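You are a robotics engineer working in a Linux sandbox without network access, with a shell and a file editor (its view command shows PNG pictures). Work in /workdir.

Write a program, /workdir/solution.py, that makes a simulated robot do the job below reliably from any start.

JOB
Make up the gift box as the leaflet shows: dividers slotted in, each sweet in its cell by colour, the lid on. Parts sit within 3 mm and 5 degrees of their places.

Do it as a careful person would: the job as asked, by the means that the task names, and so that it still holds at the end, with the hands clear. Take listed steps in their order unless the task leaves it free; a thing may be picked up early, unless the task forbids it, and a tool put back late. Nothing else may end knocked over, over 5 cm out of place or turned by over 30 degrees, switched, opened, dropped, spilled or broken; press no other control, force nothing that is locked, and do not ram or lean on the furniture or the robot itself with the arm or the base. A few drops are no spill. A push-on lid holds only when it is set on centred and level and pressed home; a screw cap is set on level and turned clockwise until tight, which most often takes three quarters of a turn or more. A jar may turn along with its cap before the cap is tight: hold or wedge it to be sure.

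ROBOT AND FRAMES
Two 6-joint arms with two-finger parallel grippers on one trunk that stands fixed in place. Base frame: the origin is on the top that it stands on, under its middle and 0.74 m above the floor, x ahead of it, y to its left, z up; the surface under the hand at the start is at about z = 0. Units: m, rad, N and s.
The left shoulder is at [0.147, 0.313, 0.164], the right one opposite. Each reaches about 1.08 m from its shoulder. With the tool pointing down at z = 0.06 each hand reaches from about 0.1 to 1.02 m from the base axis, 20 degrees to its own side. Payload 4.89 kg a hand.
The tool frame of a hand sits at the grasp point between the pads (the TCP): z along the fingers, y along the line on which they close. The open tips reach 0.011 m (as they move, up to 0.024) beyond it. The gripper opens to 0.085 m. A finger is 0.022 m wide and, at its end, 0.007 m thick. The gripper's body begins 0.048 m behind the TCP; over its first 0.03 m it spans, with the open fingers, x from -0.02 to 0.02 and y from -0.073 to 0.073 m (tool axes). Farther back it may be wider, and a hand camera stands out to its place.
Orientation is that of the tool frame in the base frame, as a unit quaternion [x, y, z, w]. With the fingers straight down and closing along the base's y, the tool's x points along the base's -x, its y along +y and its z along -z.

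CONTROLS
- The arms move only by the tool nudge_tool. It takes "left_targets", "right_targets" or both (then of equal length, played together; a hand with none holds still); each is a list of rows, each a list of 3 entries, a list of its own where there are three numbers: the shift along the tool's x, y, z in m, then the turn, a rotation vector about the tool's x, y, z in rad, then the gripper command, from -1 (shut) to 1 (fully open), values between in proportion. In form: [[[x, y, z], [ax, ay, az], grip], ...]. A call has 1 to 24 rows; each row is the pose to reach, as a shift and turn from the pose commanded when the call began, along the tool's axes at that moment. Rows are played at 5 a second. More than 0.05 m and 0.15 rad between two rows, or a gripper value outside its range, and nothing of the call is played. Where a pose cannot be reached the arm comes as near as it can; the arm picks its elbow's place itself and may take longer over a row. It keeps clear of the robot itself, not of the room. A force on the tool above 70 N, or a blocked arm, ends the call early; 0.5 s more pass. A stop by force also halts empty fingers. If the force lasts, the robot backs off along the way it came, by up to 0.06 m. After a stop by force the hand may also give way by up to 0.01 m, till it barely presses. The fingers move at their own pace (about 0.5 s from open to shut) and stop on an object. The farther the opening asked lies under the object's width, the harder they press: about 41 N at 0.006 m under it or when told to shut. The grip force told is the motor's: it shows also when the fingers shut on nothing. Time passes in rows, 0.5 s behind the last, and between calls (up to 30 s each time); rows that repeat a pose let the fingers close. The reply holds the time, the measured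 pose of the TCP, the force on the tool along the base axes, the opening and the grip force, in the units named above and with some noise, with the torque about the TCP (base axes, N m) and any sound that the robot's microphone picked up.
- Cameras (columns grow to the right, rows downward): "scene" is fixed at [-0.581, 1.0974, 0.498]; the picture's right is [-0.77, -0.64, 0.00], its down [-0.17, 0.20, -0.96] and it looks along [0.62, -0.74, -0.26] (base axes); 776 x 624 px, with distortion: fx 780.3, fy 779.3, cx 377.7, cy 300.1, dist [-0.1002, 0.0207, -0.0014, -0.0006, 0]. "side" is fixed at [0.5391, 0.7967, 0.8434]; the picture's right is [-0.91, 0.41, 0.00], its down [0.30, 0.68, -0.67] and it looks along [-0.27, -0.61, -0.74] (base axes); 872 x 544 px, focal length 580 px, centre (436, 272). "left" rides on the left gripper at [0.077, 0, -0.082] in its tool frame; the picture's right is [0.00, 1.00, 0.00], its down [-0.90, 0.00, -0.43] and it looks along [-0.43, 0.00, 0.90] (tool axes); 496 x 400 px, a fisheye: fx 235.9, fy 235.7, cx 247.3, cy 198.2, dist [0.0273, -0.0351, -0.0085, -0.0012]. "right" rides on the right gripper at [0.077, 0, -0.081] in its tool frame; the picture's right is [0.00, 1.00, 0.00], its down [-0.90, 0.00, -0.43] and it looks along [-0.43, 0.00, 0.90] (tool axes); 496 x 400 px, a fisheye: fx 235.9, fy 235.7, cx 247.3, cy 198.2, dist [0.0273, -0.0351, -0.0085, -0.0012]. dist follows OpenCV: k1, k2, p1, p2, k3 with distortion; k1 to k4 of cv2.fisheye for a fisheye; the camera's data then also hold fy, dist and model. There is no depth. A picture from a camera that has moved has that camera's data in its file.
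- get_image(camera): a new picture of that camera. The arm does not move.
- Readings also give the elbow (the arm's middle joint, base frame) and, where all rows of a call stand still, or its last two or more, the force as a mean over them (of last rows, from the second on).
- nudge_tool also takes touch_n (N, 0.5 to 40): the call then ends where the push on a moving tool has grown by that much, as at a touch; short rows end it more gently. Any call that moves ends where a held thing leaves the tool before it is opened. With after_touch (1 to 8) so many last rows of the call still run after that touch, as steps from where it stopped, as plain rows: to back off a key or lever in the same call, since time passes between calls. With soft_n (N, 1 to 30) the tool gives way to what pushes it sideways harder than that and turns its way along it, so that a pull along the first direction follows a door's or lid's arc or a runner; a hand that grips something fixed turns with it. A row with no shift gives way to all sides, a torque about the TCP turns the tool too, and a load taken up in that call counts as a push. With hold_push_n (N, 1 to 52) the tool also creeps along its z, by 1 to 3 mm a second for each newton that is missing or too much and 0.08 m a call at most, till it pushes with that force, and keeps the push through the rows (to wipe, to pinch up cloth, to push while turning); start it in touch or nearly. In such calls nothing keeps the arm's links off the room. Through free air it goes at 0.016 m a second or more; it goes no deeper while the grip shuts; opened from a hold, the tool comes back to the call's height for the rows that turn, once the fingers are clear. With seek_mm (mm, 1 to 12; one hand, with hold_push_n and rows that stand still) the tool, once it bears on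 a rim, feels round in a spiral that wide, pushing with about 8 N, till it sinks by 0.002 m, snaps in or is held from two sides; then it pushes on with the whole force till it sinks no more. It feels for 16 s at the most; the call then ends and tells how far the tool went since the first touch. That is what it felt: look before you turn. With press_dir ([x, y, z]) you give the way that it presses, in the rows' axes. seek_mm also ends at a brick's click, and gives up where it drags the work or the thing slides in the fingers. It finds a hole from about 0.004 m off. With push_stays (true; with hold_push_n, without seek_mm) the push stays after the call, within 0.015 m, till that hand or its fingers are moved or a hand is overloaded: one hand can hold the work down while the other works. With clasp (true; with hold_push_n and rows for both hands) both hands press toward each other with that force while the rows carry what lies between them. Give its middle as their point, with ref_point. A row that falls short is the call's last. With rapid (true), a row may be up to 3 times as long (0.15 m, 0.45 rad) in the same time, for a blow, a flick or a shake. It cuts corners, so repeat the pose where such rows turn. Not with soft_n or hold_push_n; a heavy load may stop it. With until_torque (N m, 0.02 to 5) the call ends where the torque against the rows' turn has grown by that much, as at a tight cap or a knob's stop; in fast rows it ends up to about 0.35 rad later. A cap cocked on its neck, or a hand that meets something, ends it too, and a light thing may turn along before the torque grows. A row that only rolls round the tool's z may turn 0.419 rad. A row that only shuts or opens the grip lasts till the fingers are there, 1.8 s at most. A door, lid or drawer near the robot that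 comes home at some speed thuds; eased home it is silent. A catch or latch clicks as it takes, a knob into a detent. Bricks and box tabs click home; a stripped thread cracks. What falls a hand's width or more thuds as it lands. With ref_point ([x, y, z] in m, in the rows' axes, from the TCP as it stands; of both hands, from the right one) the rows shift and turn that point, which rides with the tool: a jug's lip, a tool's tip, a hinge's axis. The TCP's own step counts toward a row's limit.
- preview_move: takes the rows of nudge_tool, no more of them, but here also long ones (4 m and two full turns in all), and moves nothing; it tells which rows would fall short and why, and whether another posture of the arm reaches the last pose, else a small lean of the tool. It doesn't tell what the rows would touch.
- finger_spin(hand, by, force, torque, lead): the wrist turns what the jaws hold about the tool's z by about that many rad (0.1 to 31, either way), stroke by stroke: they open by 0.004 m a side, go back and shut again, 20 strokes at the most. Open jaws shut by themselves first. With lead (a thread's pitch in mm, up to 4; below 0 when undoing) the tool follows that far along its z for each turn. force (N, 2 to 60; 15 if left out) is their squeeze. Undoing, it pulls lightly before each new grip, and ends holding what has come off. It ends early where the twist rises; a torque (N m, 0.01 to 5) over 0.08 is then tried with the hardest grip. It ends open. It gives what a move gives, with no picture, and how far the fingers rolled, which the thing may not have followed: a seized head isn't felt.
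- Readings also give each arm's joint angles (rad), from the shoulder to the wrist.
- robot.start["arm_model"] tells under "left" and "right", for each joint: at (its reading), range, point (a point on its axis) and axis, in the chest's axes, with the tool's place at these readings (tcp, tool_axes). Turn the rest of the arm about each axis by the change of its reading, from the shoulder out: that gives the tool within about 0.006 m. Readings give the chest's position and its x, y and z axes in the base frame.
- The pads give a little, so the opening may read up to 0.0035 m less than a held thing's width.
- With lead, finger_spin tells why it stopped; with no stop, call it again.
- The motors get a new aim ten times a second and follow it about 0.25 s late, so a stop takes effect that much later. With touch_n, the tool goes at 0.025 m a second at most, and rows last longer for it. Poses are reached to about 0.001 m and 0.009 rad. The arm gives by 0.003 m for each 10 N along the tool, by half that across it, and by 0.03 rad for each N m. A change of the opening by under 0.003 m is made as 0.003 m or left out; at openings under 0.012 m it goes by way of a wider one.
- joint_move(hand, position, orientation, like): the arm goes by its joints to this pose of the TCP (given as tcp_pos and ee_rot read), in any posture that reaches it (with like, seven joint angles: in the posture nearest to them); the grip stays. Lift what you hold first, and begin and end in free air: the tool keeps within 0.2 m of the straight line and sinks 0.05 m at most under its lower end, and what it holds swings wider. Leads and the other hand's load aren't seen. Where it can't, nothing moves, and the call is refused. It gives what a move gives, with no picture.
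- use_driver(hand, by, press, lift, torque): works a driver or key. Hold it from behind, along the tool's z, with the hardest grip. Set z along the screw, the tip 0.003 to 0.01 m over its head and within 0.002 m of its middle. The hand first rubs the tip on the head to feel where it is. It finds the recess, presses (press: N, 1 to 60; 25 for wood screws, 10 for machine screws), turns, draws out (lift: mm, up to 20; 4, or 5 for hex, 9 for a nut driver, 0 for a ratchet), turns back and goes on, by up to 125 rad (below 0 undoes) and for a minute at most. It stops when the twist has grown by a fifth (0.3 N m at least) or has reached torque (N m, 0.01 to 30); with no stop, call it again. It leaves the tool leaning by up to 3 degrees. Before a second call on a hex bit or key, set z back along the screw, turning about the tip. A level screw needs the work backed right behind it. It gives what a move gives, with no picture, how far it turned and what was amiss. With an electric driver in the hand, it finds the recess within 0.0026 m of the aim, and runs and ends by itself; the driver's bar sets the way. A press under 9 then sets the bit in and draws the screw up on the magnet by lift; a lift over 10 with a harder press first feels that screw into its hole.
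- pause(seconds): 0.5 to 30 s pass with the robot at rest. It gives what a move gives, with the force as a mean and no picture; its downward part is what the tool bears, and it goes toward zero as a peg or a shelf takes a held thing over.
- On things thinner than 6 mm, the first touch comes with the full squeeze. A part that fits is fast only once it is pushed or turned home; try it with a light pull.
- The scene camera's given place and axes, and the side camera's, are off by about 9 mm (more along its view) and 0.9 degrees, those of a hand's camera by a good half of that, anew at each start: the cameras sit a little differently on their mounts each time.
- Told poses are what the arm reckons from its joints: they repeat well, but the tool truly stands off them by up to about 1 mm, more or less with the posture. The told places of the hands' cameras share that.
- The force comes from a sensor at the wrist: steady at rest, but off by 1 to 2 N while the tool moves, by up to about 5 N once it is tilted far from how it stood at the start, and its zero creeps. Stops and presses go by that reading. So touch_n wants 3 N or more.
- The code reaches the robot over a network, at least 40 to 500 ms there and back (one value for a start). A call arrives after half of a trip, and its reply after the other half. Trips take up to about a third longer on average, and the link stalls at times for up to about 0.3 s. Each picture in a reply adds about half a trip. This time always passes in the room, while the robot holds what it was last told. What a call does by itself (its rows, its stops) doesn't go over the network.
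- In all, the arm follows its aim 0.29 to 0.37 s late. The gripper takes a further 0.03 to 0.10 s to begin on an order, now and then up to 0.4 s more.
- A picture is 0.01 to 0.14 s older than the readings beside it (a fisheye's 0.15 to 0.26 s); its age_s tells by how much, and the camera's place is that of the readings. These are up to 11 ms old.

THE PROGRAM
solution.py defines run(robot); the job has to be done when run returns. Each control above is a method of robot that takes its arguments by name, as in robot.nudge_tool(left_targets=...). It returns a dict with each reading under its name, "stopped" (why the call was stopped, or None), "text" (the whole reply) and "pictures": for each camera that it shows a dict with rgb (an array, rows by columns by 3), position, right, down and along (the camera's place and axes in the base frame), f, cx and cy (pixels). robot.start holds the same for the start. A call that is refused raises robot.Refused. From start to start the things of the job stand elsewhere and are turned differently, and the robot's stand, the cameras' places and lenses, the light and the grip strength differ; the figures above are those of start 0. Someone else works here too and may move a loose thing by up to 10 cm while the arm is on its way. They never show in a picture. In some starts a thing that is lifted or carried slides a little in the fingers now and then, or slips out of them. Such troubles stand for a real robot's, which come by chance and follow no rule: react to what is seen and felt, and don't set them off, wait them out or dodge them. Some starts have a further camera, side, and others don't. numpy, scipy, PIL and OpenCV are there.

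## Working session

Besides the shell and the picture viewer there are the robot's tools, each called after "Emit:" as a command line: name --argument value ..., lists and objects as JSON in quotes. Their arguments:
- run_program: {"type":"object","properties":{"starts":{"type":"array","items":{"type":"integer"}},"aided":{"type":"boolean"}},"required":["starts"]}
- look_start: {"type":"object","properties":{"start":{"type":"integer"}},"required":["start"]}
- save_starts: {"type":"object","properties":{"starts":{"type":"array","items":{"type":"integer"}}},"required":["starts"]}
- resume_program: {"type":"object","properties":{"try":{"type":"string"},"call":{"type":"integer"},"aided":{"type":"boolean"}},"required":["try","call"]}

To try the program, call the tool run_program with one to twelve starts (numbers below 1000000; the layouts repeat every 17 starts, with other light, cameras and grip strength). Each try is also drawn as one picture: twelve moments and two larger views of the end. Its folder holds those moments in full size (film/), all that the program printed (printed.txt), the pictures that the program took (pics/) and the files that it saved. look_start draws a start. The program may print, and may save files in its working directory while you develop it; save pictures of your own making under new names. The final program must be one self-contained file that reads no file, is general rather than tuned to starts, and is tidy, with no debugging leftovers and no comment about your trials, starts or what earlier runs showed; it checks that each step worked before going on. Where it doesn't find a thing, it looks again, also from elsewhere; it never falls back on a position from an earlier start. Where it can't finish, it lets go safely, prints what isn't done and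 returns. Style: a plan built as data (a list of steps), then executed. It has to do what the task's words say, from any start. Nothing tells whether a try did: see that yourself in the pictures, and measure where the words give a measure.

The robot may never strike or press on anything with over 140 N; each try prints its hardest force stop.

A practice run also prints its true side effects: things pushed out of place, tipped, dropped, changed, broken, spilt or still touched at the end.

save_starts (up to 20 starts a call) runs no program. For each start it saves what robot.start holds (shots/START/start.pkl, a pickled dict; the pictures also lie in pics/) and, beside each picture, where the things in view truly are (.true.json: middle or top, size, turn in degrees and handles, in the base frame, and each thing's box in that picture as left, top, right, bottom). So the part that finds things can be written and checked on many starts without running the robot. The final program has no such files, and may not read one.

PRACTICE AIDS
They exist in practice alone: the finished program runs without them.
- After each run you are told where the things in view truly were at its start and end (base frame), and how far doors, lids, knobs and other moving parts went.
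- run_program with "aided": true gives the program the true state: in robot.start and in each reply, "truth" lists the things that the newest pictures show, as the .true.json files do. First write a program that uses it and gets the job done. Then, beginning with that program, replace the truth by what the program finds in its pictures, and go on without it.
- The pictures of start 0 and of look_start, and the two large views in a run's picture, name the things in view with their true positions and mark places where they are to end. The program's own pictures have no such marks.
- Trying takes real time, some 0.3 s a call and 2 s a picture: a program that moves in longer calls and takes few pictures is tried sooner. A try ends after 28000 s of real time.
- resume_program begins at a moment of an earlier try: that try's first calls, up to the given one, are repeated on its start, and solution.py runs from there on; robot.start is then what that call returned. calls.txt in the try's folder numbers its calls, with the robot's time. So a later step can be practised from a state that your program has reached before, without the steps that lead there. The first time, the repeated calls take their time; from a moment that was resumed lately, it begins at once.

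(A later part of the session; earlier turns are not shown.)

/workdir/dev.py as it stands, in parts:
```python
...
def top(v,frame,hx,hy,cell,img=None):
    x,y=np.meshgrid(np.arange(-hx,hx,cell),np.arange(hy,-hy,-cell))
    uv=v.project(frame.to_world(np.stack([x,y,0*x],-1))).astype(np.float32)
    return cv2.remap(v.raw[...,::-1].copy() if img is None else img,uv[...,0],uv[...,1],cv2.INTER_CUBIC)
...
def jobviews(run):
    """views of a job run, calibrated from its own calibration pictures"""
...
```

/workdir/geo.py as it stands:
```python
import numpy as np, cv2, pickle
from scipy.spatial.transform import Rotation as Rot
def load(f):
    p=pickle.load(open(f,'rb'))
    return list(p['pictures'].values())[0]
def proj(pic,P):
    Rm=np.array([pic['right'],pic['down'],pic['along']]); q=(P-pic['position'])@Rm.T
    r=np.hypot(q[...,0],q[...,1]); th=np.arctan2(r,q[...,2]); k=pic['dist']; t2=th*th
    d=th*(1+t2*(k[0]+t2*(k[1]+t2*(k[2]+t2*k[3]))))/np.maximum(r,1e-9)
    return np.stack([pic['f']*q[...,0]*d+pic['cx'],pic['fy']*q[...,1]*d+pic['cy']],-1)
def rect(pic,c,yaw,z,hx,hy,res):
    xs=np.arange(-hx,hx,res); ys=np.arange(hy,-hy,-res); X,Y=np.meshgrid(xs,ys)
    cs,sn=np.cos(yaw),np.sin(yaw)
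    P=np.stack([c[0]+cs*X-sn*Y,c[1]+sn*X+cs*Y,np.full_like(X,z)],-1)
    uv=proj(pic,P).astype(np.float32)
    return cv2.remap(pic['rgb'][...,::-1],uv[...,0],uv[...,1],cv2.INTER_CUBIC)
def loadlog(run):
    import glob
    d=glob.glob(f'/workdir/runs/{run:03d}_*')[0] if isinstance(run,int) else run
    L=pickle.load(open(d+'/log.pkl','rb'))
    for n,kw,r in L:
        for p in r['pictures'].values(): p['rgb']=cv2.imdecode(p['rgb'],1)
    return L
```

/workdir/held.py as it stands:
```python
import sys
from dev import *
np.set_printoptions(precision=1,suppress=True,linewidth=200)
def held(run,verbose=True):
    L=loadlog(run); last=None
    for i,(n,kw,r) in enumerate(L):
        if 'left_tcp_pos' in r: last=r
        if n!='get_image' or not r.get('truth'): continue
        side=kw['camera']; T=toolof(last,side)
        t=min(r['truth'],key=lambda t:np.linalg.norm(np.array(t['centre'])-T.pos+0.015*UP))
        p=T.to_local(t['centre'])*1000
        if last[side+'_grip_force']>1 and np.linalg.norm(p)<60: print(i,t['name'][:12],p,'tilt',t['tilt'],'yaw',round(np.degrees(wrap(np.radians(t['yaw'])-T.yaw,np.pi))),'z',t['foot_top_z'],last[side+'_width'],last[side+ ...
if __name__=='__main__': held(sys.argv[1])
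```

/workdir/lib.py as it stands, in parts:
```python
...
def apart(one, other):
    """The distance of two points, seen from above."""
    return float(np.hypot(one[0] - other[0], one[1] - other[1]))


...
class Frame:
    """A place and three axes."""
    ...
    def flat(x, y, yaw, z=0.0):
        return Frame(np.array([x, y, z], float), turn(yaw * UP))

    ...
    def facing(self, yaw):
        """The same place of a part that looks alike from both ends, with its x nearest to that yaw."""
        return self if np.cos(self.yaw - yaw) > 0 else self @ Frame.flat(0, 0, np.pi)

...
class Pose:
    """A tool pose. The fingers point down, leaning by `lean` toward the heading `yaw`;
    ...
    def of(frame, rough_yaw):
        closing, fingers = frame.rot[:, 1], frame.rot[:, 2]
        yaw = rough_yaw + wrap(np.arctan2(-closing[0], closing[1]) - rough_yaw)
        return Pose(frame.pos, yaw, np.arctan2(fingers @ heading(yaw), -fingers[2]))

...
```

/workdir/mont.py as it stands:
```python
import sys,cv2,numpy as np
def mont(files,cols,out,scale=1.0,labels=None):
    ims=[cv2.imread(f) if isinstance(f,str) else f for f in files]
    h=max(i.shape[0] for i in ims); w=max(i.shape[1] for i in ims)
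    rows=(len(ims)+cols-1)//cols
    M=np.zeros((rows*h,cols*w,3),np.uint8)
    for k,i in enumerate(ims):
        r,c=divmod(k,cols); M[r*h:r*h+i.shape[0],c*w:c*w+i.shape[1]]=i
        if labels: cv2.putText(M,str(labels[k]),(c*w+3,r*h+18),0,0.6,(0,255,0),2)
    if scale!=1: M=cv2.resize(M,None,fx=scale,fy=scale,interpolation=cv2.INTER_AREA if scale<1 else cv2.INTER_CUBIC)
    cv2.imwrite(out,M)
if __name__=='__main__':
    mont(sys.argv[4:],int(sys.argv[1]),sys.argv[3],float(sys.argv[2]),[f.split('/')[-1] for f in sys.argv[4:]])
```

Emit:
run_program --starts '[0,1,2,3,4,7,8,9,10,11,12,15]' --aided true

```text
start 0: the program ran to its end; ended at 789 s after 545 calls; force stops 0; side effects: none; picture: runs/014_start0/film.png
truly, at the start (base frame, m): wooden gift box middle [0.345, 0.048, 0.023], turned 8.0 degrees; long divider middle [0.138, -0.176, 0.02], turned -95.0 degrees; short divider middle [0.206, -0.181, 0.02], turned -95.0 degrees; long divider middle [0.172, -0.178, 0.02], turned -95.0 degrees; short divider middle [0.24, -0.184, 0.02], turned -95.0 degrees; pink mochi sweet middle [0.45, 0.407, 0.02], turned -90.0 degrees; green mochi sweet middle [0.376, 0.48, 0.02], turned -53.0 degrees; purple mochi sweet middle [0.303, 0.332, 0.02], turned -16.0 degrees; white mochi sweet middle [0.376, 0.406, 0.02], turned 21.0 degrees; yellow mochi sweet middle [0.302, 0.48, 0.02], turned 58.0 degrees; white mochi sweet middle [0.451, 0.333, 0.02], turned 95.0 degrees; purple mochi sweet middle [0.377, 0.332, 0.02], turned 132.0 degrees; green mochi sweet middle [0.302, 0.406, 0.02], turned 169.0 degrees; pink mochi sweet middle [0.45, 0.481, 0.02], turned -154.0 degrees; clear lid middle [0.48, -0.245, 0.016], turned 9.0 degrees;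 gift box leaflet middle [0.625, 0.159, 0.133], turned -89.0 degrees
truly, at the end (base frame, m): wooden gift box middle [0.347, 0.05, 0.023], turned 8.0 degrees; long divider middle [0.351, 0.019, 0.018], turned -172.0 degrees; short divider middle [0.381, 0.054, 0.018], turned -82.0 degrees; long divider middle [0.342, 0.08, 0.018], turned -172.0 degrees; short divider middle [0.312, 0.045, 0.018], turned -82.0 degrees; pink mochi sweet middle [0.269, 0.101, 0.022], turned -151.0 degrees; green mochi sweet middle [0.338, 0.111, 0.022], turned -28.0 degrees; purple mochi sweet middle [0.285, -0.022, 0.022], turned -141.0 degrees; white mochi sweet middle [0.415, 0.059, 0.022], turned -44.0 degrees; yellow mochi sweet middle [0.346, 0.049, 0.022], turned -31.0 degrees; white mochi sweet middle [0.277, 0.04, 0.022], turned 45.0 degrees; purple mochi sweet middle [0.408, 0.12, 0.022], turned -176.0 degrees; green mochi sweet middle [0.354, -0.013, 0.022], turned 120.0 degrees; pink mochi sweet middle [0.425, -0.003, 0.022], turned 134.0 degrees; clear lid middle [0.347, 0.049, 0.056], turned 8.0 degrees; sweets tray middle [0.376, 0.406, 0.006], turned -90.0 degrees

start 1: the program ran to its end; ended at 230 s after 139 calls; force stops 0; side effects: gb long1 is still touched; picture: runs/014_start1/film.png
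truly, at the start (base frame, m): wooden gift box middle [0.362, 0.014, 0.023], turned -4.0 degrees; long divider middle [0.156, -0.214, 0.02], turned -127.0 degrees; short divider middle [0.21, -0.254, 0.02], turned -127.0 degrees; long divider middle [0.183, -0.234, 0.02], turned -127.0 degrees; short divider middle [0.238, -0.275, 0.02], turned -127.0 degrees; pink mochi sweet middle [0.36, 0.325, 0.02], turned -89.0 degrees; green mochi sweet middle [0.285, 0.398, 0.02], turned -52.0 degrees; purple mochi sweet middle [0.212, 0.25, 0.02], turned -15.0 degrees; white mochi sweet middle [0.286, 0.324, 0.02], turned 22.0 degrees; yellow mochi sweet middle [0.211, 0.398, 0.02], turned 59.0 degrees; white mochi sweet middle [0.36, 0.251, 0.02], turned 96.0 degrees; purple mochi sweet middle [0.286, 0.25, 0.02], turned 133.0 degrees; green mochi sweet middle [0.212, 0.324, 0.02], turned 170.0 degrees; pink mochi sweet middle [0.359, 0.399, 0.02], turned -153.0 degrees; clear lid middle [0.462, -0.342, 0.016], turned 122.0 degrees; red tape gun middle [0.204, 0.904, 0.029], turned 10.0 degrees
truly, at the end (base frame, m): wooden gift box middle [0.356, 0.014, 0.023], turned -5.0 degrees; long divider middle [0.359, 0.045, 0.018], turned -5.0 degrees; short divider middle [0.21, -0.254, 0.02], turned -127.0 degrees; long divider middle [0.354, -0.017, 0.032], turned -5.0 degrees; short divider middle [0.238, -0.274, 0.02], turned -127.0 degrees; pink mochi sweet middle [0.36, 0.325, 0.02], turned -89.0 degrees; green mochi sweet middle [0.285, 0.398, 0.02], turned -52.0 degrees; purple mochi sweet middle [0.212, 0.25, 0.02], turned -15.0 degrees; white mochi sweet middle [0.286, 0.324, 0.02], turned 22.0 degrees; yellow mochi sweet middle [0.211, 0.398, 0.02], turned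 59.0 degrees; white mochi sweet middle [0.36, 0.251, 0.02], turned 96.0 degrees; purple mochi sweet middle [0.286, 0.25, 0.02], turned 133.0 degrees; green mochi sweet middle [0.212, 0.324, 0.02], turned 170.0 degrees; pink mochi sweet middle [0.359, 0.399, 0.02], turned -153.0 degrees; clear lid middle [0.462, -0.342, 0.016], turned 122.0 degrees; divider holder middle [0.197, -0.244, 0.009], turned -127.0 degrees
slot in a long divider: it sticks 13 mm above its place

start 2: the program ran to its end; ended at 449 s after 310 calls; force stops 0; side effects: gb sweet2 is still touched; picture: runs/014_start2/film.png
truly, at the start (base frame, m): wooden gift box middle [0.325, 0.047, 0.023], turned -84.0 degrees; long divider middle [0.062, -0.184, 0.02], turned -77.0 degrees; short divider middle [0.128, -0.169, 0.02], turned -77.0 degrees; long divider middle [0.095, -0.177, 0.02], turned -77.0 degrees; short divider middle [0.161, -0.162, 0.02], turned -77.0 degrees; pink mochi sweet middle [0.392, 0.344, 0.02], turned -90.0 degrees; green mochi sweet middle [0.319, 0.418, 0.02], turned -53.0 degrees; purple mochi sweet middle [0.244, 0.271, 0.02], turned -16.0 degrees; white mochi sweet middle [0.318, 0.344, 0.02], turned 21.0 degrees; yellow mochi sweet middle [0.245, 0.419, 0.02], turned 58.0 degrees; white mochi sweet middle [0.392, 0.27, 0.02], turned 95.0 degrees; purple mochi sweet middle [0.318, 0.27, 0.02], turned 132.0 degrees; green mochi sweet middle [0.244, 0.345, 0.02], turned 169.0 degrees; pink mochi sweet middle [0.393, 0.418, 0.02], turned -154.0 degrees; clear lid middle [0.429, -0.294, 0.016], turned 115.0 degrees; red tape gun middle [0.154, 0.954, 0.029], turned 10.0 degrees
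truly, at the end (base frame, m): wooden gift box middle [0.325, 0.047, 0.023], turned -84.0 degrees; long divider middle [0.295, 0.044, 0.018], turned -83.0 degrees; short divider middle [0.33, 0.012, 0.018], turned -174.0 degrees; long divider middle [0.356, 0.051, 0.018], turned -83.0 degrees; short divider middle [0.321, 0.082, 0.018], turned -174.0 degrees; pink mochi sweet middle [0.392, 0.344, 0.02], turned -98.0 degrees; green mochi sweet middle [0.387, 0.054, 0.022], turned -116.0 degrees; purple mochi sweet middle [0.244, 0.271, 0.02], turned -16.0 degrees; white mochi sweet middle [0.318, 0.344, 0.02], turned 21.0 degrees; yellow mochi sweet middle [0.245, 0.419, 0.02], turned 58.0 degrees; white mochi sweet middle [0.392, 0.27, 0.02], turned 95.0 degrees; purple mochi sweet middle [0.318, 0.271, 0.02], turned 132.0 degrees; green mochi sweet middle [0.244, 0.345, 0.02], turned 169.0 degrees; pink mochi sweet middle [0.38, 0.124, 0.022], turned -132.0 degrees; clear lid middle [0.429, -0.294, 0.016], turned 115.0 degrees; sweets tray middle [0.318, 0.344, 0.006], turned -90.0 degrees
put the pink sweet in row 1, cell 1: the fingers missed the pink sweet
put the purple sweet in row 1, cell 3: the fingers missed the purple sweet
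put the purple sweet in row 1, cell 3: the left hand was stopped: stopped in row 3 (left hand): the held thing left the tool; the commanded pose is now the measured one

start 3: the program ran to its end; ended at 813 s after 601 calls; force stops 0; side effects: none; picture: runs/014_start3/film.png
truly, at the start (base frame, m): wooden gift box middle [0.332, -0.114, 0.023], turned -83.0 degrees; long divider middle [0.218, -0.401, 0.02], turned -94.0 degrees; short divider middle [0.286, -0.406, 0.02], turned -94.0 degrees; long divider middle [0.252, -0.403, 0.02], turned -94.0 degrees; short divider middle [0.32, -0.408, 0.02], turned -94.0 degrees; pink mochi sweet middle [0.325, 0.18, 0.02], turned -111.0 degrees; green mochi sweet middle [0.281, 0.276, 0.02], turned -74.0 degrees; purple mochi sweet middle [0.16, 0.163, 0.02], turned -37.0 degrees; white mochi sweet middle [0.255, 0.206, 0.02], turned 0.0 degrees; yellow mochi sweet middle [0.212, 0.302, 0.02], turned 37.0 degrees; white mochi sweet middle [0.299, 0.111, 0.02], turned 74.0 degrees; purple mochi sweet middle [0.229, 0.137, 0.02], turned 111.0 degrees; green mochi sweet middle [0.186, 0.233, 0.02], turned 148.0 degrees; pink mochi sweet middle [0.351, 0.25, 0.02], turned -175.0 degrees; clear lid middle [0.491, -0.45, 0.016], turned 89.0 degrees; gift box leaflet middle [0.592, -0.059, 0.133], turned -85.0 degrees
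truly, at the end (base frame, m): wooden gift box middle [0.334, -0.123, 0.023], turned -84.0 degrees; long divider middle [0.365, -0.119, 0.018], turned -83.0 degrees; short divider middle [0.33, -0.088, 0.018], turned 6.0 degrees; long divider middle [0.303, -0.126, 0.018], turned -84.0 degrees; short divider middle [0.338, -0.157, 0.018], turned -174.0 degrees; pink mochi sweet middle [0.388, -0.048, 0.022], turned -122.0 degrees; green mochi sweet middle [0.396, -0.117, 0.022], turned -103.0 degrees; purple mochi sweet middle [0.264, -0.06, 0.022], turned -131.0 degrees; white mochi sweet middle [0.342, -0.193, 0.022], turned -12.0 degrees; yellow mochi sweet middle [0.335, -0.124, 0.022], turned 38.0 degrees; white mochi sweet middle [0.327, -0.054, 0.022], turned 75.0 degrees; purple mochi sweet middle [0.404, -0.185, 0.022], turned 115.0 degrees; green mochi sweet middle [0.271, -0.131, 0.022], turned 41.0 degrees; pink mochi sweet middle [0.28, -0.2, 0.022], turned 58.0 degrees; clear lid middle [0.334, -0.123, 0.056], turned 96.0 degrees; divider holder middle [0.269, -0.405, 0.009], turned -94.0 degrees
put the lid on: the lid is not where it was seen

start 4: the program ran to its end; ended at 218 s after 189 calls; force stops 0; side effects: none; picture: runs/014_start4/film.png
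truly, at the start (base frame, m): wooden gift box middle [0.327, -0.093, 0.023], turned -86.0 degrees; long divider middle [0.193, -0.391, 0.02], turned -105.0 degrees; short divider middle [0.259, -0.409, 0.02], turned -105.0 degrees; long divider middle [0.226, -0.4, 0.02], turned -105.0 degrees; short divider middle [0.292, -0.418, 0.02], turned -105.0 degrees; pink mochi sweet middle [0.364, 0.168, 0.02], turned -104.0 degrees; green mochi sweet middle [0.311, 0.258, 0.02], turned -67.0 degrees; purple mochi sweet middle [0.203, 0.133, 0.02], turned -30.0 degrees; white mochi sweet middle [0.293, 0.187, 0.02], turned 7.0 degrees; yellow mochi sweet middle [0.239, 0.277, 0.02], turned 44.0 degrees; white mochi sweet middle [0.346, 0.097, 0.02], turned 81.0 degrees; purple mochi sweet middle [0.274, 0.115, 0.02], turned 118.0 degrees; green mochi sweet middle [0.221, 0.205, 0.02], turned 155.0 degrees; pink mochi sweet middle [0.383, 0.24, 0.02], turned -168.0 degrees; clear lid middle [0.564, -0.355, 0.016], turned -173.0 degrees; gift box leaflet middle [0.589, 0.03, 0.133], turned -90.0 degrees
truly, at the end (base frame, m): wooden gift box middle [0.327, -0.093, 0.023], turned -86.0 degrees; long divider middle [0.247, -0.338, 0.019], turned -105.0 degrees; short divider middle [0.259, -0.409, 0.02], turned -105.0 degrees; long divider middle [0.358, -0.091, 0.018], turned -86.0 degrees; short divider middle [0.291, -0.418, 0.02], turned -105.0 degrees; pink mochi sweet middle [0.364, 0.168, 0.02], turned -104.0 degrees; green mochi sweet middle [0.311, 0.258, 0.02], turned -67.0 degrees; purple mochi sweet middle [0.203, 0.133, 0.02], turned -30.0 degrees; white mochi sweet middle [0.293, 0.187, 0.02], turned 7.0 degrees; yellow mochi sweet middle [0.239, 0.277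, 0.02], turned 44.0 degrees; white mochi sweet middle [0.346, 0.097, 0.02], turned 81.0 degrees; purple mochi sweet middle [0.274, 0.115, 0.02], turned 118.0 degrees; green mochi sweet middle [0.221, 0.205, 0.02], turned 155.0 degrees; pink mochi sweet middle [0.383, 0.24, 0.02], turned -168.0 degrees; clear lid middle [0.564, -0.355, 0.016], turned -173.0 degrees; divider holder middle [0.242, -0.405, 0.009], turned -105.0 degrees
slot in a long divider: the right hand was stopped: stopped in row 6 (right hand): the held thing left the tool; the commanded pose is now the measured one
slot in a long divider: the right hand was stopped: stopped in row 6 (right hand): the held thing left the tool; the commanded pose is now the measured one
slot in a long divider: a long divider was not found
slot in a long divider: a long divider was not found

start 7: the program ran to its end; ended at 156 s after 131 calls; force stops 0; side effects: none; picture: runs/014_start7/film.png
truly, at the start (base frame, m): wooden gift box middle [0.294, 0.021, 0.023], turned 33.0 degrees; long divider middle [0.181, -0.329, 0.02], turned -61.0 degrees; short divider middle [0.241, -0.296, 0.02], turned -61.0 degrees; long divider middle [0.211, -0.312, 0.02], turned -61.0 degrees; short divider middle [0.27, -0.279, 0.02], turned -61.0 degrees; pink mochi sweet middle [0.371, 0.313, 0.02], turned -87.0 degrees; green mochi sweet middle [0.293, 0.384, 0.02], turned -50.0 degrees; purple mochi sweet middle [0.226, 0.233, 0.02], turned -13.0 degrees; white mochi sweet middle [0.297, 0.31, 0.02], turned 24.0 degrees; yellow mochi sweet middle [0.219, 0.38, 0.02], turned 61.0 degrees; white mochi sweet middle [0.374, 0.239, 0.02], turned 98.0 degrees; purple mochi sweet middle [0.3,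 0.236, 0.02], turned 135.0 degrees; green mochi sweet middle [0.223, 0.307, 0.02], turned 172.0 degrees; pink mochi sweet middle [0.367, 0.387, 0.02], turned -151.0 degrees; clear lid middle [0.501, -0.306, 0.016], turned -96.0 degrees; gift box leaflet middle [0.595, 0.12, 0.133], turned -88.0 degrees
truly, at the end (base frame, m): wooden gift box middle [0.295, 0.021, 0.023], turned 33.0 degrees; long divider middle [0.181, -0.329, 0.02], turned -61.0 degrees; short divider middle [0.241, -0.296, 0.02], turned -61.0 degrees; long divider middle [0.278, 0.047, 0.018], turned 33.0 degrees; short divider middle [0.27, -0.279, 0.02], turned -61.0 degrees; pink mochi sweet middle [0.371, 0.313, 0.02], turned -87.0 degrees; green mochi sweet middle [0.293, 0.384, 0.02], turned -50.0 degrees; purple mochi sweet middle [0.226, 0.233, 0.02], turned -13.0 degrees; white mochi sweet middle [0.297, 0.31, 0.02], turned 24.0 degrees; yellow mochi sweet middle [0.219, 0.38, 0.02], turned 61.0 degrees; white mochi sweet middle [0.374, 0.239, 0.02], turned 98.0 degrees; purple mochi sweet middle [0.3, 0.236, 0.02], turned 135.0 degrees; green mochi sweet middle [0.223, 0.307, 0.02], turned 172.0 degrees; pink mochi sweet middle [0.367, 0.387, 0.02], turned -151.0 degrees; clear lid middle [0.501, -0.306, 0.016], turned -96.0 degrees; sweets tray middle [0.297, 0.31, 0.006], turned -87.0 degrees
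slot in a long divider: the long divider is out of reach
slot in a long divider: a long divider was not found
slot in a long divider: a long divider was not found
slot in a long divider: a long divider was not found

start 8: the program ran to its end; ended at 216 s after 135 calls; force stops 0; side effects: gb long0 is still touched; picture: runs/014_start8/film.png
truly, at the start (base frame, m): wooden gift box middle [0.357, -0.065, 0.023], turned -88.0 degrees; long divider middle [0.268, -0.312, 0.02], turned -86.0 degrees; short divider middle [0.336, -0.308, 0.02], turned -86.0 degrees; long divider middle [0.302, -0.31, 0.02], turned -86.0 degrees; short divider middle [0.37, -0.305, 0.02], turned -86.0 degrees; pink mochi sweet middle [0.331, 0.215, 0.02], turned -89.0 degrees; green mochi sweet middle [0.256, 0.287, 0.02], turned -52.0 degrees; purple mochi sweet middle [0.185, 0.138, 0.02], turned -15.0 degrees; white mochi sweet middle [0.257, 0.213, 0.02], turned 22.0 degrees; yellow mochi sweet middle [0.182, 0.286, 0.02], turned 59.0 degrees; white mochi sweet middle [0.333, 0.141, 0.02], turned 96.0 degrees; purple mochi sweet middle [0.259, 0.139, 0.02], turned 133.0 degrees; green mochi sweet middle [0.183, 0.212, 0.02], turned 170.0 degrees; pink mochi sweet middle [0.33, 0.289, 0.02], turned -153.0 degrees; clear lid middle [0.598, -0.417, 0.016], turned 0.0 degrees; gift box leaflet middle [0.622, -0.069, 0.133], turned -88.0 degrees
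truly, at the end (base frame, m): wooden gift box middle [0.359, -0.061, 0.023], turned -88.0 degrees; long divider middle [0.327, -0.059, 0.038], turned -88.0 degrees; short divider middle [0.335, -0.308, 0.02], turned -86.0 degrees; long divider middle [0.39, -0.06, 0.018], turned 92.0 degrees; short divider middle [0.369, -0.305, 0.02], turned -86.0 degrees; pink mochi sweet middle [0.331, 0.215, 0.02], turned -89.0 degrees; green mochi sweet middle [0.256, 0.287, 0.02], turned -52.0 degrees; purple mochi sweet middle [0.185, 0.138, 0.02], turned -15.0 degrees; white mochi sweet middle [0.257, 0.213, 0.02], turned 22.0 degrees; yellow mochi sweet middle [0.182, 0.286, 0.02], turned 59.0 degrees; white mochi sweet middle [0.333, 0.141, 0.02], turned 96.0 degrees; purple mochi sweet middle [0.259, 0.139, 0.02], turned 133.0 degrees; green mochi sweet middle [0.183, 0.212, 0.02], turned 170.0 degrees; pink mochi sweet middle [0.33, 0.289, 0.02], turned -153.0 degrees; clear lid middle [0.598, -0.417, 0.016], turned 0.0 degrees; divider holder middle [0.318, -0.309, 0.009], turned -86.0 degrees
slot in a long divider: it sticks 18 mm above its place

start 9: the program ran to its end; ended at 111 s after 102 calls; force stops 0; side effects: none; picture: runs/014_start9/film.png
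truly, at the start (base frame, m): wooden gift box middle [0.352, -0.095, 0.023], turned 91.0 degrees; long divider middle [0.211, -0.371, 0.02], turned -57.0 degrees; short divider middle [0.268, -0.334, 0.02], turned -57.0 degrees; long divider middle [0.239, -0.353, 0.02], turned -57.0 degrees; short divider middle [0.297, -0.316, 0.02], turned -57.0 degrees; pink mochi sweet middle [0.331, 0.216, 0.02], turned -90.0 degrees; green mochi sweet middle [0.257, 0.291, 0.02], turned -53.0 degrees; purple mochi sweet middle [0.182, 0.143, 0.02], turned -16.0 degrees; white mochi sweet middle [0.257, 0.217, 0.02], turned 21.0 degrees; yellow mochi sweet middle [0.183, 0.291, 0.02], turned 58.0 degrees; white mochi sweet middle [0.33, 0.142, 0.02], turned 95.0 degrees; purple mochi sweet middle [0.256, 0.143, 0.02], turned 132.0 degrees; green mochi sweet middle [0.183, 0.217, 0.02], turned 169.0 degrees; pink mochi sweet middle [0.331, 0.29, 0.02], turned -154.0 degrees; clear lid middle [0.52, -0.396, 0.016], turned -43.0 degrees; gift box leaflet middle [0.611, -0.011, 0.133], turned -89.0 degrees
truly, at the end (base frame, m): wooden gift box middle [0.352, -0.095, 0.023], turned 91.0 degrees; long divider middle [0.211, -0.371, 0.02], turned -57.0 degrees; short divider middle [0.268, -0.334, 0.02], turned -57.0 degrees; long divider middle [0.24, -0.353, 0.02], turned -57.0 degrees; short divider middle [0.297, -0.316, 0.02], turned -57.0 degrees; pink mochi sweet middle [0.331, 0.216, 0.02], turned -90.0 degrees; green mochi sweet middle [0.257, 0.291, 0.02], turned -53.0 degrees; purple mochi sweet middle [0.182, 0.143, 0.02], turned -16.0 degrees; white mochi sweet middle [0.257, 0.217, 0.02], turned 21.0 degrees; yellow mochi sweet middle [0.183, 0.291, 0.02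], turned 58.0 degrees; white mochi sweet middle [0.33, 0.142, 0.02], turned 95.0 degrees; purple mochi sweet middle [0.256, 0.143, 0.02], turned 132.0 degrees; green mochi sweet middle [0.183, 0.217, 0.02], turned 169.0 degrees; pink mochi sweet middle [0.331, 0.29, 0.02], turned -154.0 degrees; clear lid middle [0.52, -0.396, 0.016], turned -43.0 degrees; divider holder middle [0.254, -0.344, 0.009], turned -57.0 degrees
slot in a long divider: the long divider is out of reach
slot in a long divider: the right hand was stopped: stopped in row 6 (right hand): the held thing left the tool; the commanded pose is now the measured one
slot in a long divider: the long divider is out of reach

start 10: the program ran to its end; ended at 273 s after 141 calls; force stops 0; side effects: none; picture: runs/014_start10/film.png
truly, at the start (base frame, m): wooden gift box middle [0.288, 0.025, 0.023], turned -173.0 degrees; long divider middle [0.184, -0.215, 0.02], turned -108.0 degrees; short divider middle [0.249, -0.236, 0.02], turned -108.0 degrees; long divider middle [0.217, -0.226, 0.02], turned -108.0 degrees; short divider middle [0.281, -0.246, 0.02], turned -108.0 degrees; pink mochi sweet middle [0.356, 0.334, 0.02], turned -74.0 degrees; green mochi sweet middle [0.265, 0.385, 0.02], turned -37.0 degrees; purple mochi sweet middle [0.234, 0.222, 0.02], turned 0.0 degrees; white mochi sweet middle [0.285, 0.314, 0.02], turned 37.0 degrees; yellow mochi sweet middle [0.194, 0.365, 0.02], turned 74.0 degrees; white mochi sweet middle [0.376, 0.262, 0.02], turned 111.0 degrees; purple mochi sweet middle [0.305, 0.242, 0.02], turned 148.0 degrees; green mochi sweet middle [0.214, 0.293, 0.02], turned -175.0 degrees; pink mochi sweet middle [0.336, 0.405, 0.02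], turned -138.0 degrees; clear lid middle [0.478, -0.356, 0.016], turned 61.0 degrees; gift box leaflet middle [0.573, 0.111, 0.133], turned -88.0 degrees
truly, at the end (base frame, m): wooden gift box middle [0.289, 0.025, 0.023], turned -173.0 degrees; long divider middle [0.293, -0.006, 0.018], turned 7.0 degrees; short divider middle [0.248, -0.236, 0.02], turned -107.0 degrees; long divider middle [0.285, 0.056, 0.018], turned -173.0 degrees; short divider middle [0.281, -0.246, 0.02], turned -108.0 degrees; pink mochi sweet middle [0.356, 0.334, 0.02], turned -74.0 degrees; green mochi sweet middle [0.265, 0.385, 0.02], turned -37.0 degrees; purple mochi sweet middle [0.234, 0.222, 0.02], turned 0.0 degrees; white mochi sweet middle [0.285, 0.314, 0.02], turned 37.0 degrees; yellow mochi sweet middle [0.194, 0.365, 0.02], turned 74.0 degrees; white mochi sweet middle [0.376, 0.262, 0.02], turned 111.0 degrees; purple mochi sweet middle [0.305, 0.242, 0.02], turned 148.0 degrees; green mochi sweet middle [0.214, 0.293, 0.02], turned -175.0 degrees; pink mochi sweet middle [0.336, 0.405, 0.02], turned -138.0 degrees; clear lid middle [0.478, -0.356, 0.016], turned 61.0 degrees; divider holder middle [0.232, -0.231, 0.009], turned -108.0 degrees
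slot in a long divider: the right hand was stopped: stopped in row 3 (right hand): the held thing left the tool; the commanded pose is now the measured one
slot in a long divider: a long divider was not found
slot in a long divider: a long divider was not found

start 11: the program ran to its end; ended at 532 s after 398 calls; force stops 0; side effects: none; picture: runs/014_start11/film.png
truly, at the start (base frame, m): wooden gift box middle [0.276, -0.052, 0.023], turned -167.0 degrees; long divider middle [0.243, -0.316, 0.02], turned -76.0 degrees; short divider middle [0.309, -0.3, 0.02], turned -76.0 degrees; long divider middle [0.276, -0.308, 0.02], turned -76.0 degrees; short divider middle [0.342, -0.292, 0.02], turned -76.0 degrees; pink mochi sweet middle [0.352, 0.248, 0.02], turned -78.0 degrees; green mochi sweet middle [0.264, 0.304, 0.02], turned -41.0 degrees; purple mochi sweet middle [0.223, 0.144, 0.02], turned -4.0 degrees; white mochi sweet middle [0.279, 0.232, 0.02], turned 33.0 degrees; yellow mochi sweet middle [0.191, 0.289, 0.02], turned 70.0 degrees; white mochi sweet middle [0.368, 0.175, 0.02], turned 107.0 degrees; purple mochi sweet middle [0.295, 0.16, 0.02], turned 144.0 degrees; green mochi sweet middle [0.207, 0.216, 0.02], turned -179.0 degrees; pink mochi sweet middle [0.336, 0.32, 0.02], turned -142.0 degrees; clear lid middle [0.569, -0.293, 0.016], turned 9.0 degrees; gift box leaflet middle [0.584, 0.081, 0.133], turned -85.0 degrees
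truly, at the end (base frame, m): wooden gift box middle [0.277, -0.052, 0.023], turned -166.0 degrees; long divider middle [0.27, -0.022, 0.018], turned 14.0 degrees; short divider middle [0.243, -0.06, 0.018], turned 104.0 degrees; long divider middle [0.284, -0.083, 0.018], turned -166.0 degrees; short divider middle [0.311, -0.044, 0.018], turned 104.0 degrees; pink mochi sweet middle [0.194, -0.009, 0.022], turned 174.0 degrees; green mochi sweet middle [0.264, 0.304, 0.02], turned -41.0 degrees; purple mochi sweet middle [0.223, 0.144, 0.02], turned -4.0 degrees; white mochi sweet middle [0.279, 0.232, 0.02], turned 33.0 degrees; yellow mochi sweet middle [0.191, 0.289, 0.02], turned 70.0 degrees; white mochi sweet middle [0.208, -0.069, 0.022], turned 11.0 degrees; purple mochi sweet middle [0.331, 0.025, 0.022], turned 132.0 degrees; green mochi sweet middle [0.262, 0.007, 0.022], turned 165.0 degrees; pink mochi sweet middle [0.336, 0.32, 0.02], turned -142.0 degrees; clear lid middle [0.569, -0.293, 0.016], turned 9.0 degrees; sweets tray middle [0.279, 0.232, 0.006], turned -78.0 degrees
put the yellow sweet in row 2, cell 2: the yellow sweet is not where it was seen
put the yellow sweet in row 2, cell 2: a yellow sweet was not found
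put the yellow sweet in row 2, cell 2: the yellow sweet is not where it was seen

start 12: the program ran to its end; ended at 761 s after 591 calls; force stops 0; side effects: none; picture: runs/014_start12/film.png
truly, at the start (base frame, m): wooden gift box middle [0.345, -0.125, 0.023], turned 175.0 degrees; long divider middle [0.215, -0.398, 0.02], turned -96.0 degrees; short divider middle [0.283, -0.406, 0.02], turned -96.0 degrees; long divider middle [0.249, -0.402, 0.02], turned -96.0 degrees; short divider middle [0.316, -0.409, 0.02], turned -96.0 degrees; pink mochi sweet middle [0.396, 0.228, 0.02], turned -80.0 degrees; green mochi sweet middle [0.31, 0.287, 0.02], turned -43.0 degrees; purple mochi sweet middle [0.264, 0.128, 0.02], turned -6.0 degrees; white mochi sweet middle [0.323, 0.214, 0.02], turned 31.0 degrees; yellow mochi sweet middle [0.237, 0.274, 0.02], turned 68.0 degrees; white mochi sweet middle [0.41, 0.155, 0.02], turned 105.0 degrees; purple mochi sweet middle [0.337, 0.142, 0.02], turned 142.0 degrees; green mochi sweet middle [0.251, 0.201, 0.02], turned 179.0 degrees; pink mochi sweet middle [0.383, 0.301, 0.02], turned -144.0 degrees; clear lid middle [0.512, -0.418, 0.016], turned -61.0 degrees; gift box leaflet middle [0.594, -0.005, 0.133], turned -94.0 degrees
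truly, at the end (base frame, m): wooden gift box middle [0.35, -0.126, 0.023], turned 176.0 degrees; long divider middle [0.352, -0.095, 0.018], turned -4.0 degrees; short divider middle [0.315, -0.123, 0.018], turned -94.0 degrees; long divider middle [0.347, -0.157, 0.018], turned -4.0 degrees; short divider middle [0.385, -0.128, 0.018], turned -94.0 degrees; pink mochi sweet middle [0.285, -0.058, 0.022], turned -125.0 degrees; green mochi sweet middle [0.354, -0.064, 0.022], turned 5.0 degrees; purple mochi sweet middle [0.425, -0.069, 0.022], turned 75.0 degrees; white mochi sweet middle [0.419, -0.132, 0.022], turned -16.0 degrees; yellow mochi sweet middle [0.35, -0.127, 0.022], turned 32.0 degrees; white mochi sweet middle [0.281, -0.121, 0.022], turned 70.0 degrees; purple mochi sweet middle [0.276, -0.183, 0.022], turned 39.0 degrees; green mochi sweet middle [0.346, -0.188, 0.022], turned 146.0 degrees; pink mochi sweet middle [0.415, -0.193, 0.022], turned 159.0 degrees; clear lid middle [0.35, -0.126, 0.056], turned -4.0 degrees; divider holder middle [0.267, -0.404, 0.009], turned -96.0 degrees
put the purple sweet in row 1, cell 3: the fingers missed the purple sweet
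put the white sweet in row 2, cell 3: the fingers missed the white sweet
put the white sweet in row 2, cell 3: the white sweet is not where it was seen

start 15: the program ran to its end; ended at 348 s after 239 calls; force stops 0; side effects: gb sweet0 is still touched; picture: runs/014_start15/film.png
truly, at the start (base frame, m): wooden gift box middle [0.33, 0.005, 0.023], turned -98.0 degrees; long divider middle [0.197, -0.277, 0.02], turned -113.0 degrees; short divider middle [0.259, -0.304, 0.02], turned -113.0 degrees; long divider middle [0.228, -0.291, 0.02], turned -113.0 degrees; short divider middle [0.29, -0.318, 0.02], turned -113.0 degrees; pink mochi sweet middle [0.363, 0.329, 0.02], turned -88.0 degrees; green mochi sweet middle [0.286, 0.399, 0.02], turned -51.0 degrees; purple mochi sweet middle [0.218, 0.248, 0.02], turned -14.0 degrees; white mochi sweet middle [0.289, 0.325, 0.02], turned 23.0 degrees; yellow mochi sweet middle [0.212, 0.396, 0.02], turned 60.0 degrees; white mochi sweet middle [0.366, 0.255, 0.02], turned 97.0 degrees; purple mochi sweet middle [0.292, 0.252, 0.02], turned 134.0 degrees; green mochi sweet middle [0.215, 0.322, 0.02], turned 171.0 degrees; pink mochi sweet middle [0.36, 0.403, 0.02], turned -152.0 degrees; clear lid middle [0.471, -0.295, 0.016], turned -81.0 degrees; gift box leaflet middle [0.582, 0.084, 0.133], turned -92.0 degrees
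truly, at the end (base frame, m): 
put the pink sweet in row 1, cell 1: the left hand was stopped: stopped in row 3 (left hand): the held thing left the tool; the commanded pose is now the measured one
```

```bash
cd /workdir; show(){ echo "== $1"; grep -v " sink \| down " runs/014_start$1/notes.txt | sed -n "$2" | cut -c1-130; }; show 1 '10,$p'; grep " sink " runs/014_start1/notes.txt | tail -26; show 8 '4,$p' | tail -22; grep " sink " runs/014_start8/notes.txt | tail -20; python3 held.py runs/014_start1;  python3 held.py runs/014_start8
```

```text
== 1
42 divider 0.664 81 [0.269,0.191,0.] -0.001
46 held 0.532 33 [-0.339,0.226,-0.] [-0.,-0.,0.011]
50 track 0.940 235 [0.169,-0.304,0.] 0.000
50 held 0.746 44 [0.6,-0.,0.] [-0.,0.,0.002]
55 track 0.908 226 [-0.176,0.035,0.] 0.000
55 held 0.879 51 [-0.264,0.008,0.] [0.,0.,0.001]
79 home -0.300
82 track 0.964 240 [0.139,-0.09,0.] -0.004
82 STEP slot in a long divider
85 grip -0.260 0 0.940
88 divider 0.770 94 [1.9,1.,0.] -0.002
90 divider 0.697 85 [0.5,0.2,0.] 0.000
94 held 0.705 43 [-4.8,0.3,0.] [0.,0.,0.002]
98 track 0.952 236 [-0.5,-0.,0.] -0.001
98 held 0.729 43 [-2.2,0.,0.] [0.,-0.,0.001]
100 track 0.952 238 [-0.026,0.18,0.] 0.001
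100 held 0.737 42 [1.1,0.1,0.] [-0.,0.,0.001]
114 wiggle 7
123 wiggle 6
129 wiggle 5
131 wiggle 4
132 wiggle 3
134 wiggle 2
136 wiggle 1
138 TROUBLE it sticks 13 mm above its place
113 sink [352.9,-16.1,71.] 3.170 [0.1,0.5,0.1]
114 sink [353.,-16.,69.8] 4.070 [0.1,0.5,0.1]
115 sink [353.2,-16.1,69.5] 2.080 [0.2,0.39,0.06]
116 sink [353.,-16.,68.1] 3.250 [0.3,0.5,0.1]
117 sink [352.9,-16.,68.] 3.100 [0.2,0.5,0.1]
118 sink [352.6,-16.,66.9] 3.200 [0.2,0.5,0.1]
119 sink [352.4,-16.4,66.] 3.140 [0.2,0.5,0.]
120 sink [352.7,-16.2,64.8] 3.180 [0.29,0.48,0.06]
121 sink [352.5,-15.9,63.6] 3.230 [0.2,0.5,0.1]
122 sink [352.8,-15.9,62.7] 3.440 [0.3,0.5,0.1]
123 sink [352.8,-15.8,61.6] 3.740 [0.22,0.42,0.09]
124 sink [353.5,-16.1,61.1] 2.800 [0.2,0.6,0.1]
125 sink [353.5,-16.1,61.1] 2.690 [0.2,0.5,0.1]
126 sink [353.8,-16.1,59.9] 2.610 [0.1,0.5,0.1]
127 sink [353.4,-16.,58.4] 2.830 [0.2,0.5,0.]
128 sink [353.1,-16.,57.1] 3.220 [0.16,0.47,0.05]
129 sink [353.1,-15.9,56.7] 5.280 [0.16,0.45,0.05]
130 sink [352.8,-15.7,56.7] 3.210 [0.26,0.3,0.02]
131 sink [352.8,-16.,56.7] 5.430 [0.21,0.33,0.01]
132 sink [353.8,-16.8,56.3] 5.840 [0.13,0.2,0.09]
133 sink [353.,-16.8,55.2] 2.090 [0.07,-0.22,0.01]
134 sink [352.9,-16.6,54.8] 4.340 [0.09,-0.15,0.02]
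135 sink [353.,-16.4,54.3] 3.010 [0.04,-0.05,-0.02]
136 sink [353.,-16.3,53.9] 4.370 [0.02,-0.16,-0.03]
137 sink [352.9,-16.7,52.6] 0.400 [0.22,0.05,0.08]
138 sink [353.,-16.4,50.7] 5.250 [0.16,-0.2,0.05]
48 held 0.528 28 [0.1,0.7,0.] [0.,0.,0.005]
51 track 0.950 247 [-0.126,-0.078,0.] -0.002
51 held 0.491 26 [0.013,0.062,-0.] [0.,-0.,0.001]
76 home -0.400
79 track 0.981 258 [-0.159,0.024,0.] 0.003
79 STEP slot in a long divider
83 grip -0.260 0 1.642
85 divider 0.631 77 [0.6,-0.4,0.] -0.001
87 divider 0.683 82 [0.7,-0.,0.] 0.003
91 held 0.846 44 [0.05,0.193,-0.] [-0.,0.,0.005]
95 track 0.964 239 [-0.184,0.318,0.] 0.001
95 held 0.593 32 [-6.9,0.,0.] [-0.,0.,0.002]
97 track 0.968 244 [-0.416,-0.492,0.] 0.001
97 held 0.554 31 [-2.1,0.,-0.] [-0.,0.,0.003]
126 wiggle 7
128 wiggle 6
129 wiggle 5
130 wiggle 4
131 wiggle 3
132 wiggle 2
133 wiggle 1
134 TROUBLE it sticks 18 mm above its place
115 sink [325.7,-57.7,67.7] 1.920 [0.36,-0.02,0.03]
116 sink [325.7,-57.7,66.] 2.000 [0.35,-0.06,0.05]
117 sink [325.7,-57.6,65.5] 2.000 [0.31,-0.04,0.03]
118 sink [325.1,-58.2,64.4] 1.990 [0.37,-0.03,0.01]
119 sink [325.2,-58.,63.6] 1.990 [0.33,-0.03,0.02]
120 sink [325.2,-57.8,62.] 1.890 [0.31,-0.06,0.03]
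121 sink [325.2,-57.7,61.5] 1.860 [0.31,-0.09,0.04]
122 sink [325.3,-57.6,59.7] 1.960 [0.33,-0.09,0.03]
123 sink [325.3,-58.3,59.3] 1.660 [0.38,-0.05,0.02]
124 sink [325.5,-58.4,58.3] 1.690 [0.38,-0.06,0.04]
125 sink [325.3,-58.1,57.4] 1.660 [0.39,-0.08,0.05]
126 sink [325.4,-57.9,57.] 4.310 [0.32,-0.05,0.04]
127 sink [325.6,-58.2,56.9] 3.140 [0.3,-0.05,0.05]
128 sink [325.7,-58.1,56.9] 5.840 [0.3,-0.06,0.05]
129 sink [326.1,-58.7,56.8] 5.590 [0.15,-0.04,0.03]
130 sink [326.3,-58.2,56.8] 5.010 [0.13,-0.12,0.03]
131 sink [326.3,-58.9,56.6] 5.650 [0.05,-0.04,-0.02]
132 sink [325.9,-59.2,56.6] 5.750 [0.03,-0.09,0.01]
133 sink [325.8,-58.8,56.6] 5.250 [0.01,-0.05,0.03]
134 sink [326.7,-59.2,56.4] 5.320 [0.15,-0.17,0.01]
46 long divider [-4.6 -0.9 19.5] tilt 0 yaw 0 z [0.057, 0.082] 0.0039 34.7
50 long divider [-4.4  0.6 19.5] tilt 0 yaw 0 z [0.058, 0.082] 0.0039 35.2
55 long divider [-4.1  0.6 19.6] tilt 0 yaw 0 z [0.052, 0.076] 0.0039 35.1
94 long divider [-5.1  0.1 19.7] tilt 0 yaw 0 z [0.058, 0.082] 0.0039 35.2
98 long divider [-4.8  0.2 19.6] tilt 0 yaw 0 z [0.058, 0.083] 0.0039 35.6
100 long divider [-4.7  0.6 19. ] tilt 0 yaw 0 z [0.051, 0.075] 0.0039 35.4
139 long divider [-4.   0.5 18.3] tilt 8 yaw 0 z [0.006, 0.058] 0.0039 35.7
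43 long divider [-0.3 -0.1 19.7] tilt 0 yaw 0 z [0.057, 0.083] 0.0038 31.5
48 long divider [-0.2 -0.1 19.9] tilt 0 yaw 0 z [0.058, 0.082] 0.0038 31.4
51 long divider [-0.2 -0.1 19.7] tilt 0 yaw 0 z [0.051, 0.075] 0.0038 31.2
91 long divider [-5.4 -0.4 19.3] tilt 1 yaw 0 z [0.057, 0.083] 0.0038 30.8
95 long divider [-5.2  0.2 19.9] tilt 0 yaw -1 z [0.058, 0.083] 0.0038 31.4
97 long divider [-4.8 -0.1 19.4] tilt 0 yaw 0 z [0.051, 0.075] 0.0038 31.6
135 long divider [-4.8 -0.2 17.8] tilt 11 yaw 0 z [0.006, 0.07] 0.0038 31.5
```

```bash
cd /workdir && cat > t.py <<'E'
from dev import *
ims=[]
for s,ids in ((1,(42,46,55,94,98,100)),(8,(43,51,91,95,97,87))):
    V,L=jobviews(f'runs/014_start{s}')
    for i in ids:
        v=V[i]; t=min([t for t in v.truth if 'long' in t['name']],key=lambda t:apart(t['centre'],v.tool.pos))
        F=Frame.flat(*t['centre'][:2],np.radians(t['yaw']),t['centre'][2]-0.012).facing(Pose.of(v.tool,0).yaw)
        im=top(v,F@Frame.flat(-0.07,0,np.pi/2,0.024),0.025,0.06,0.0002); im=(255*(im/255.)**0.7).astype(np.uint8)
        y=300-int(0.036/0.0002); cv2.line(im,(90,y),(105,y),(0,255,0),1)
        ims.append(im)
mont(ims,6,'v/a.png')
E
python3 t.py
```

```text
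(no output)
```

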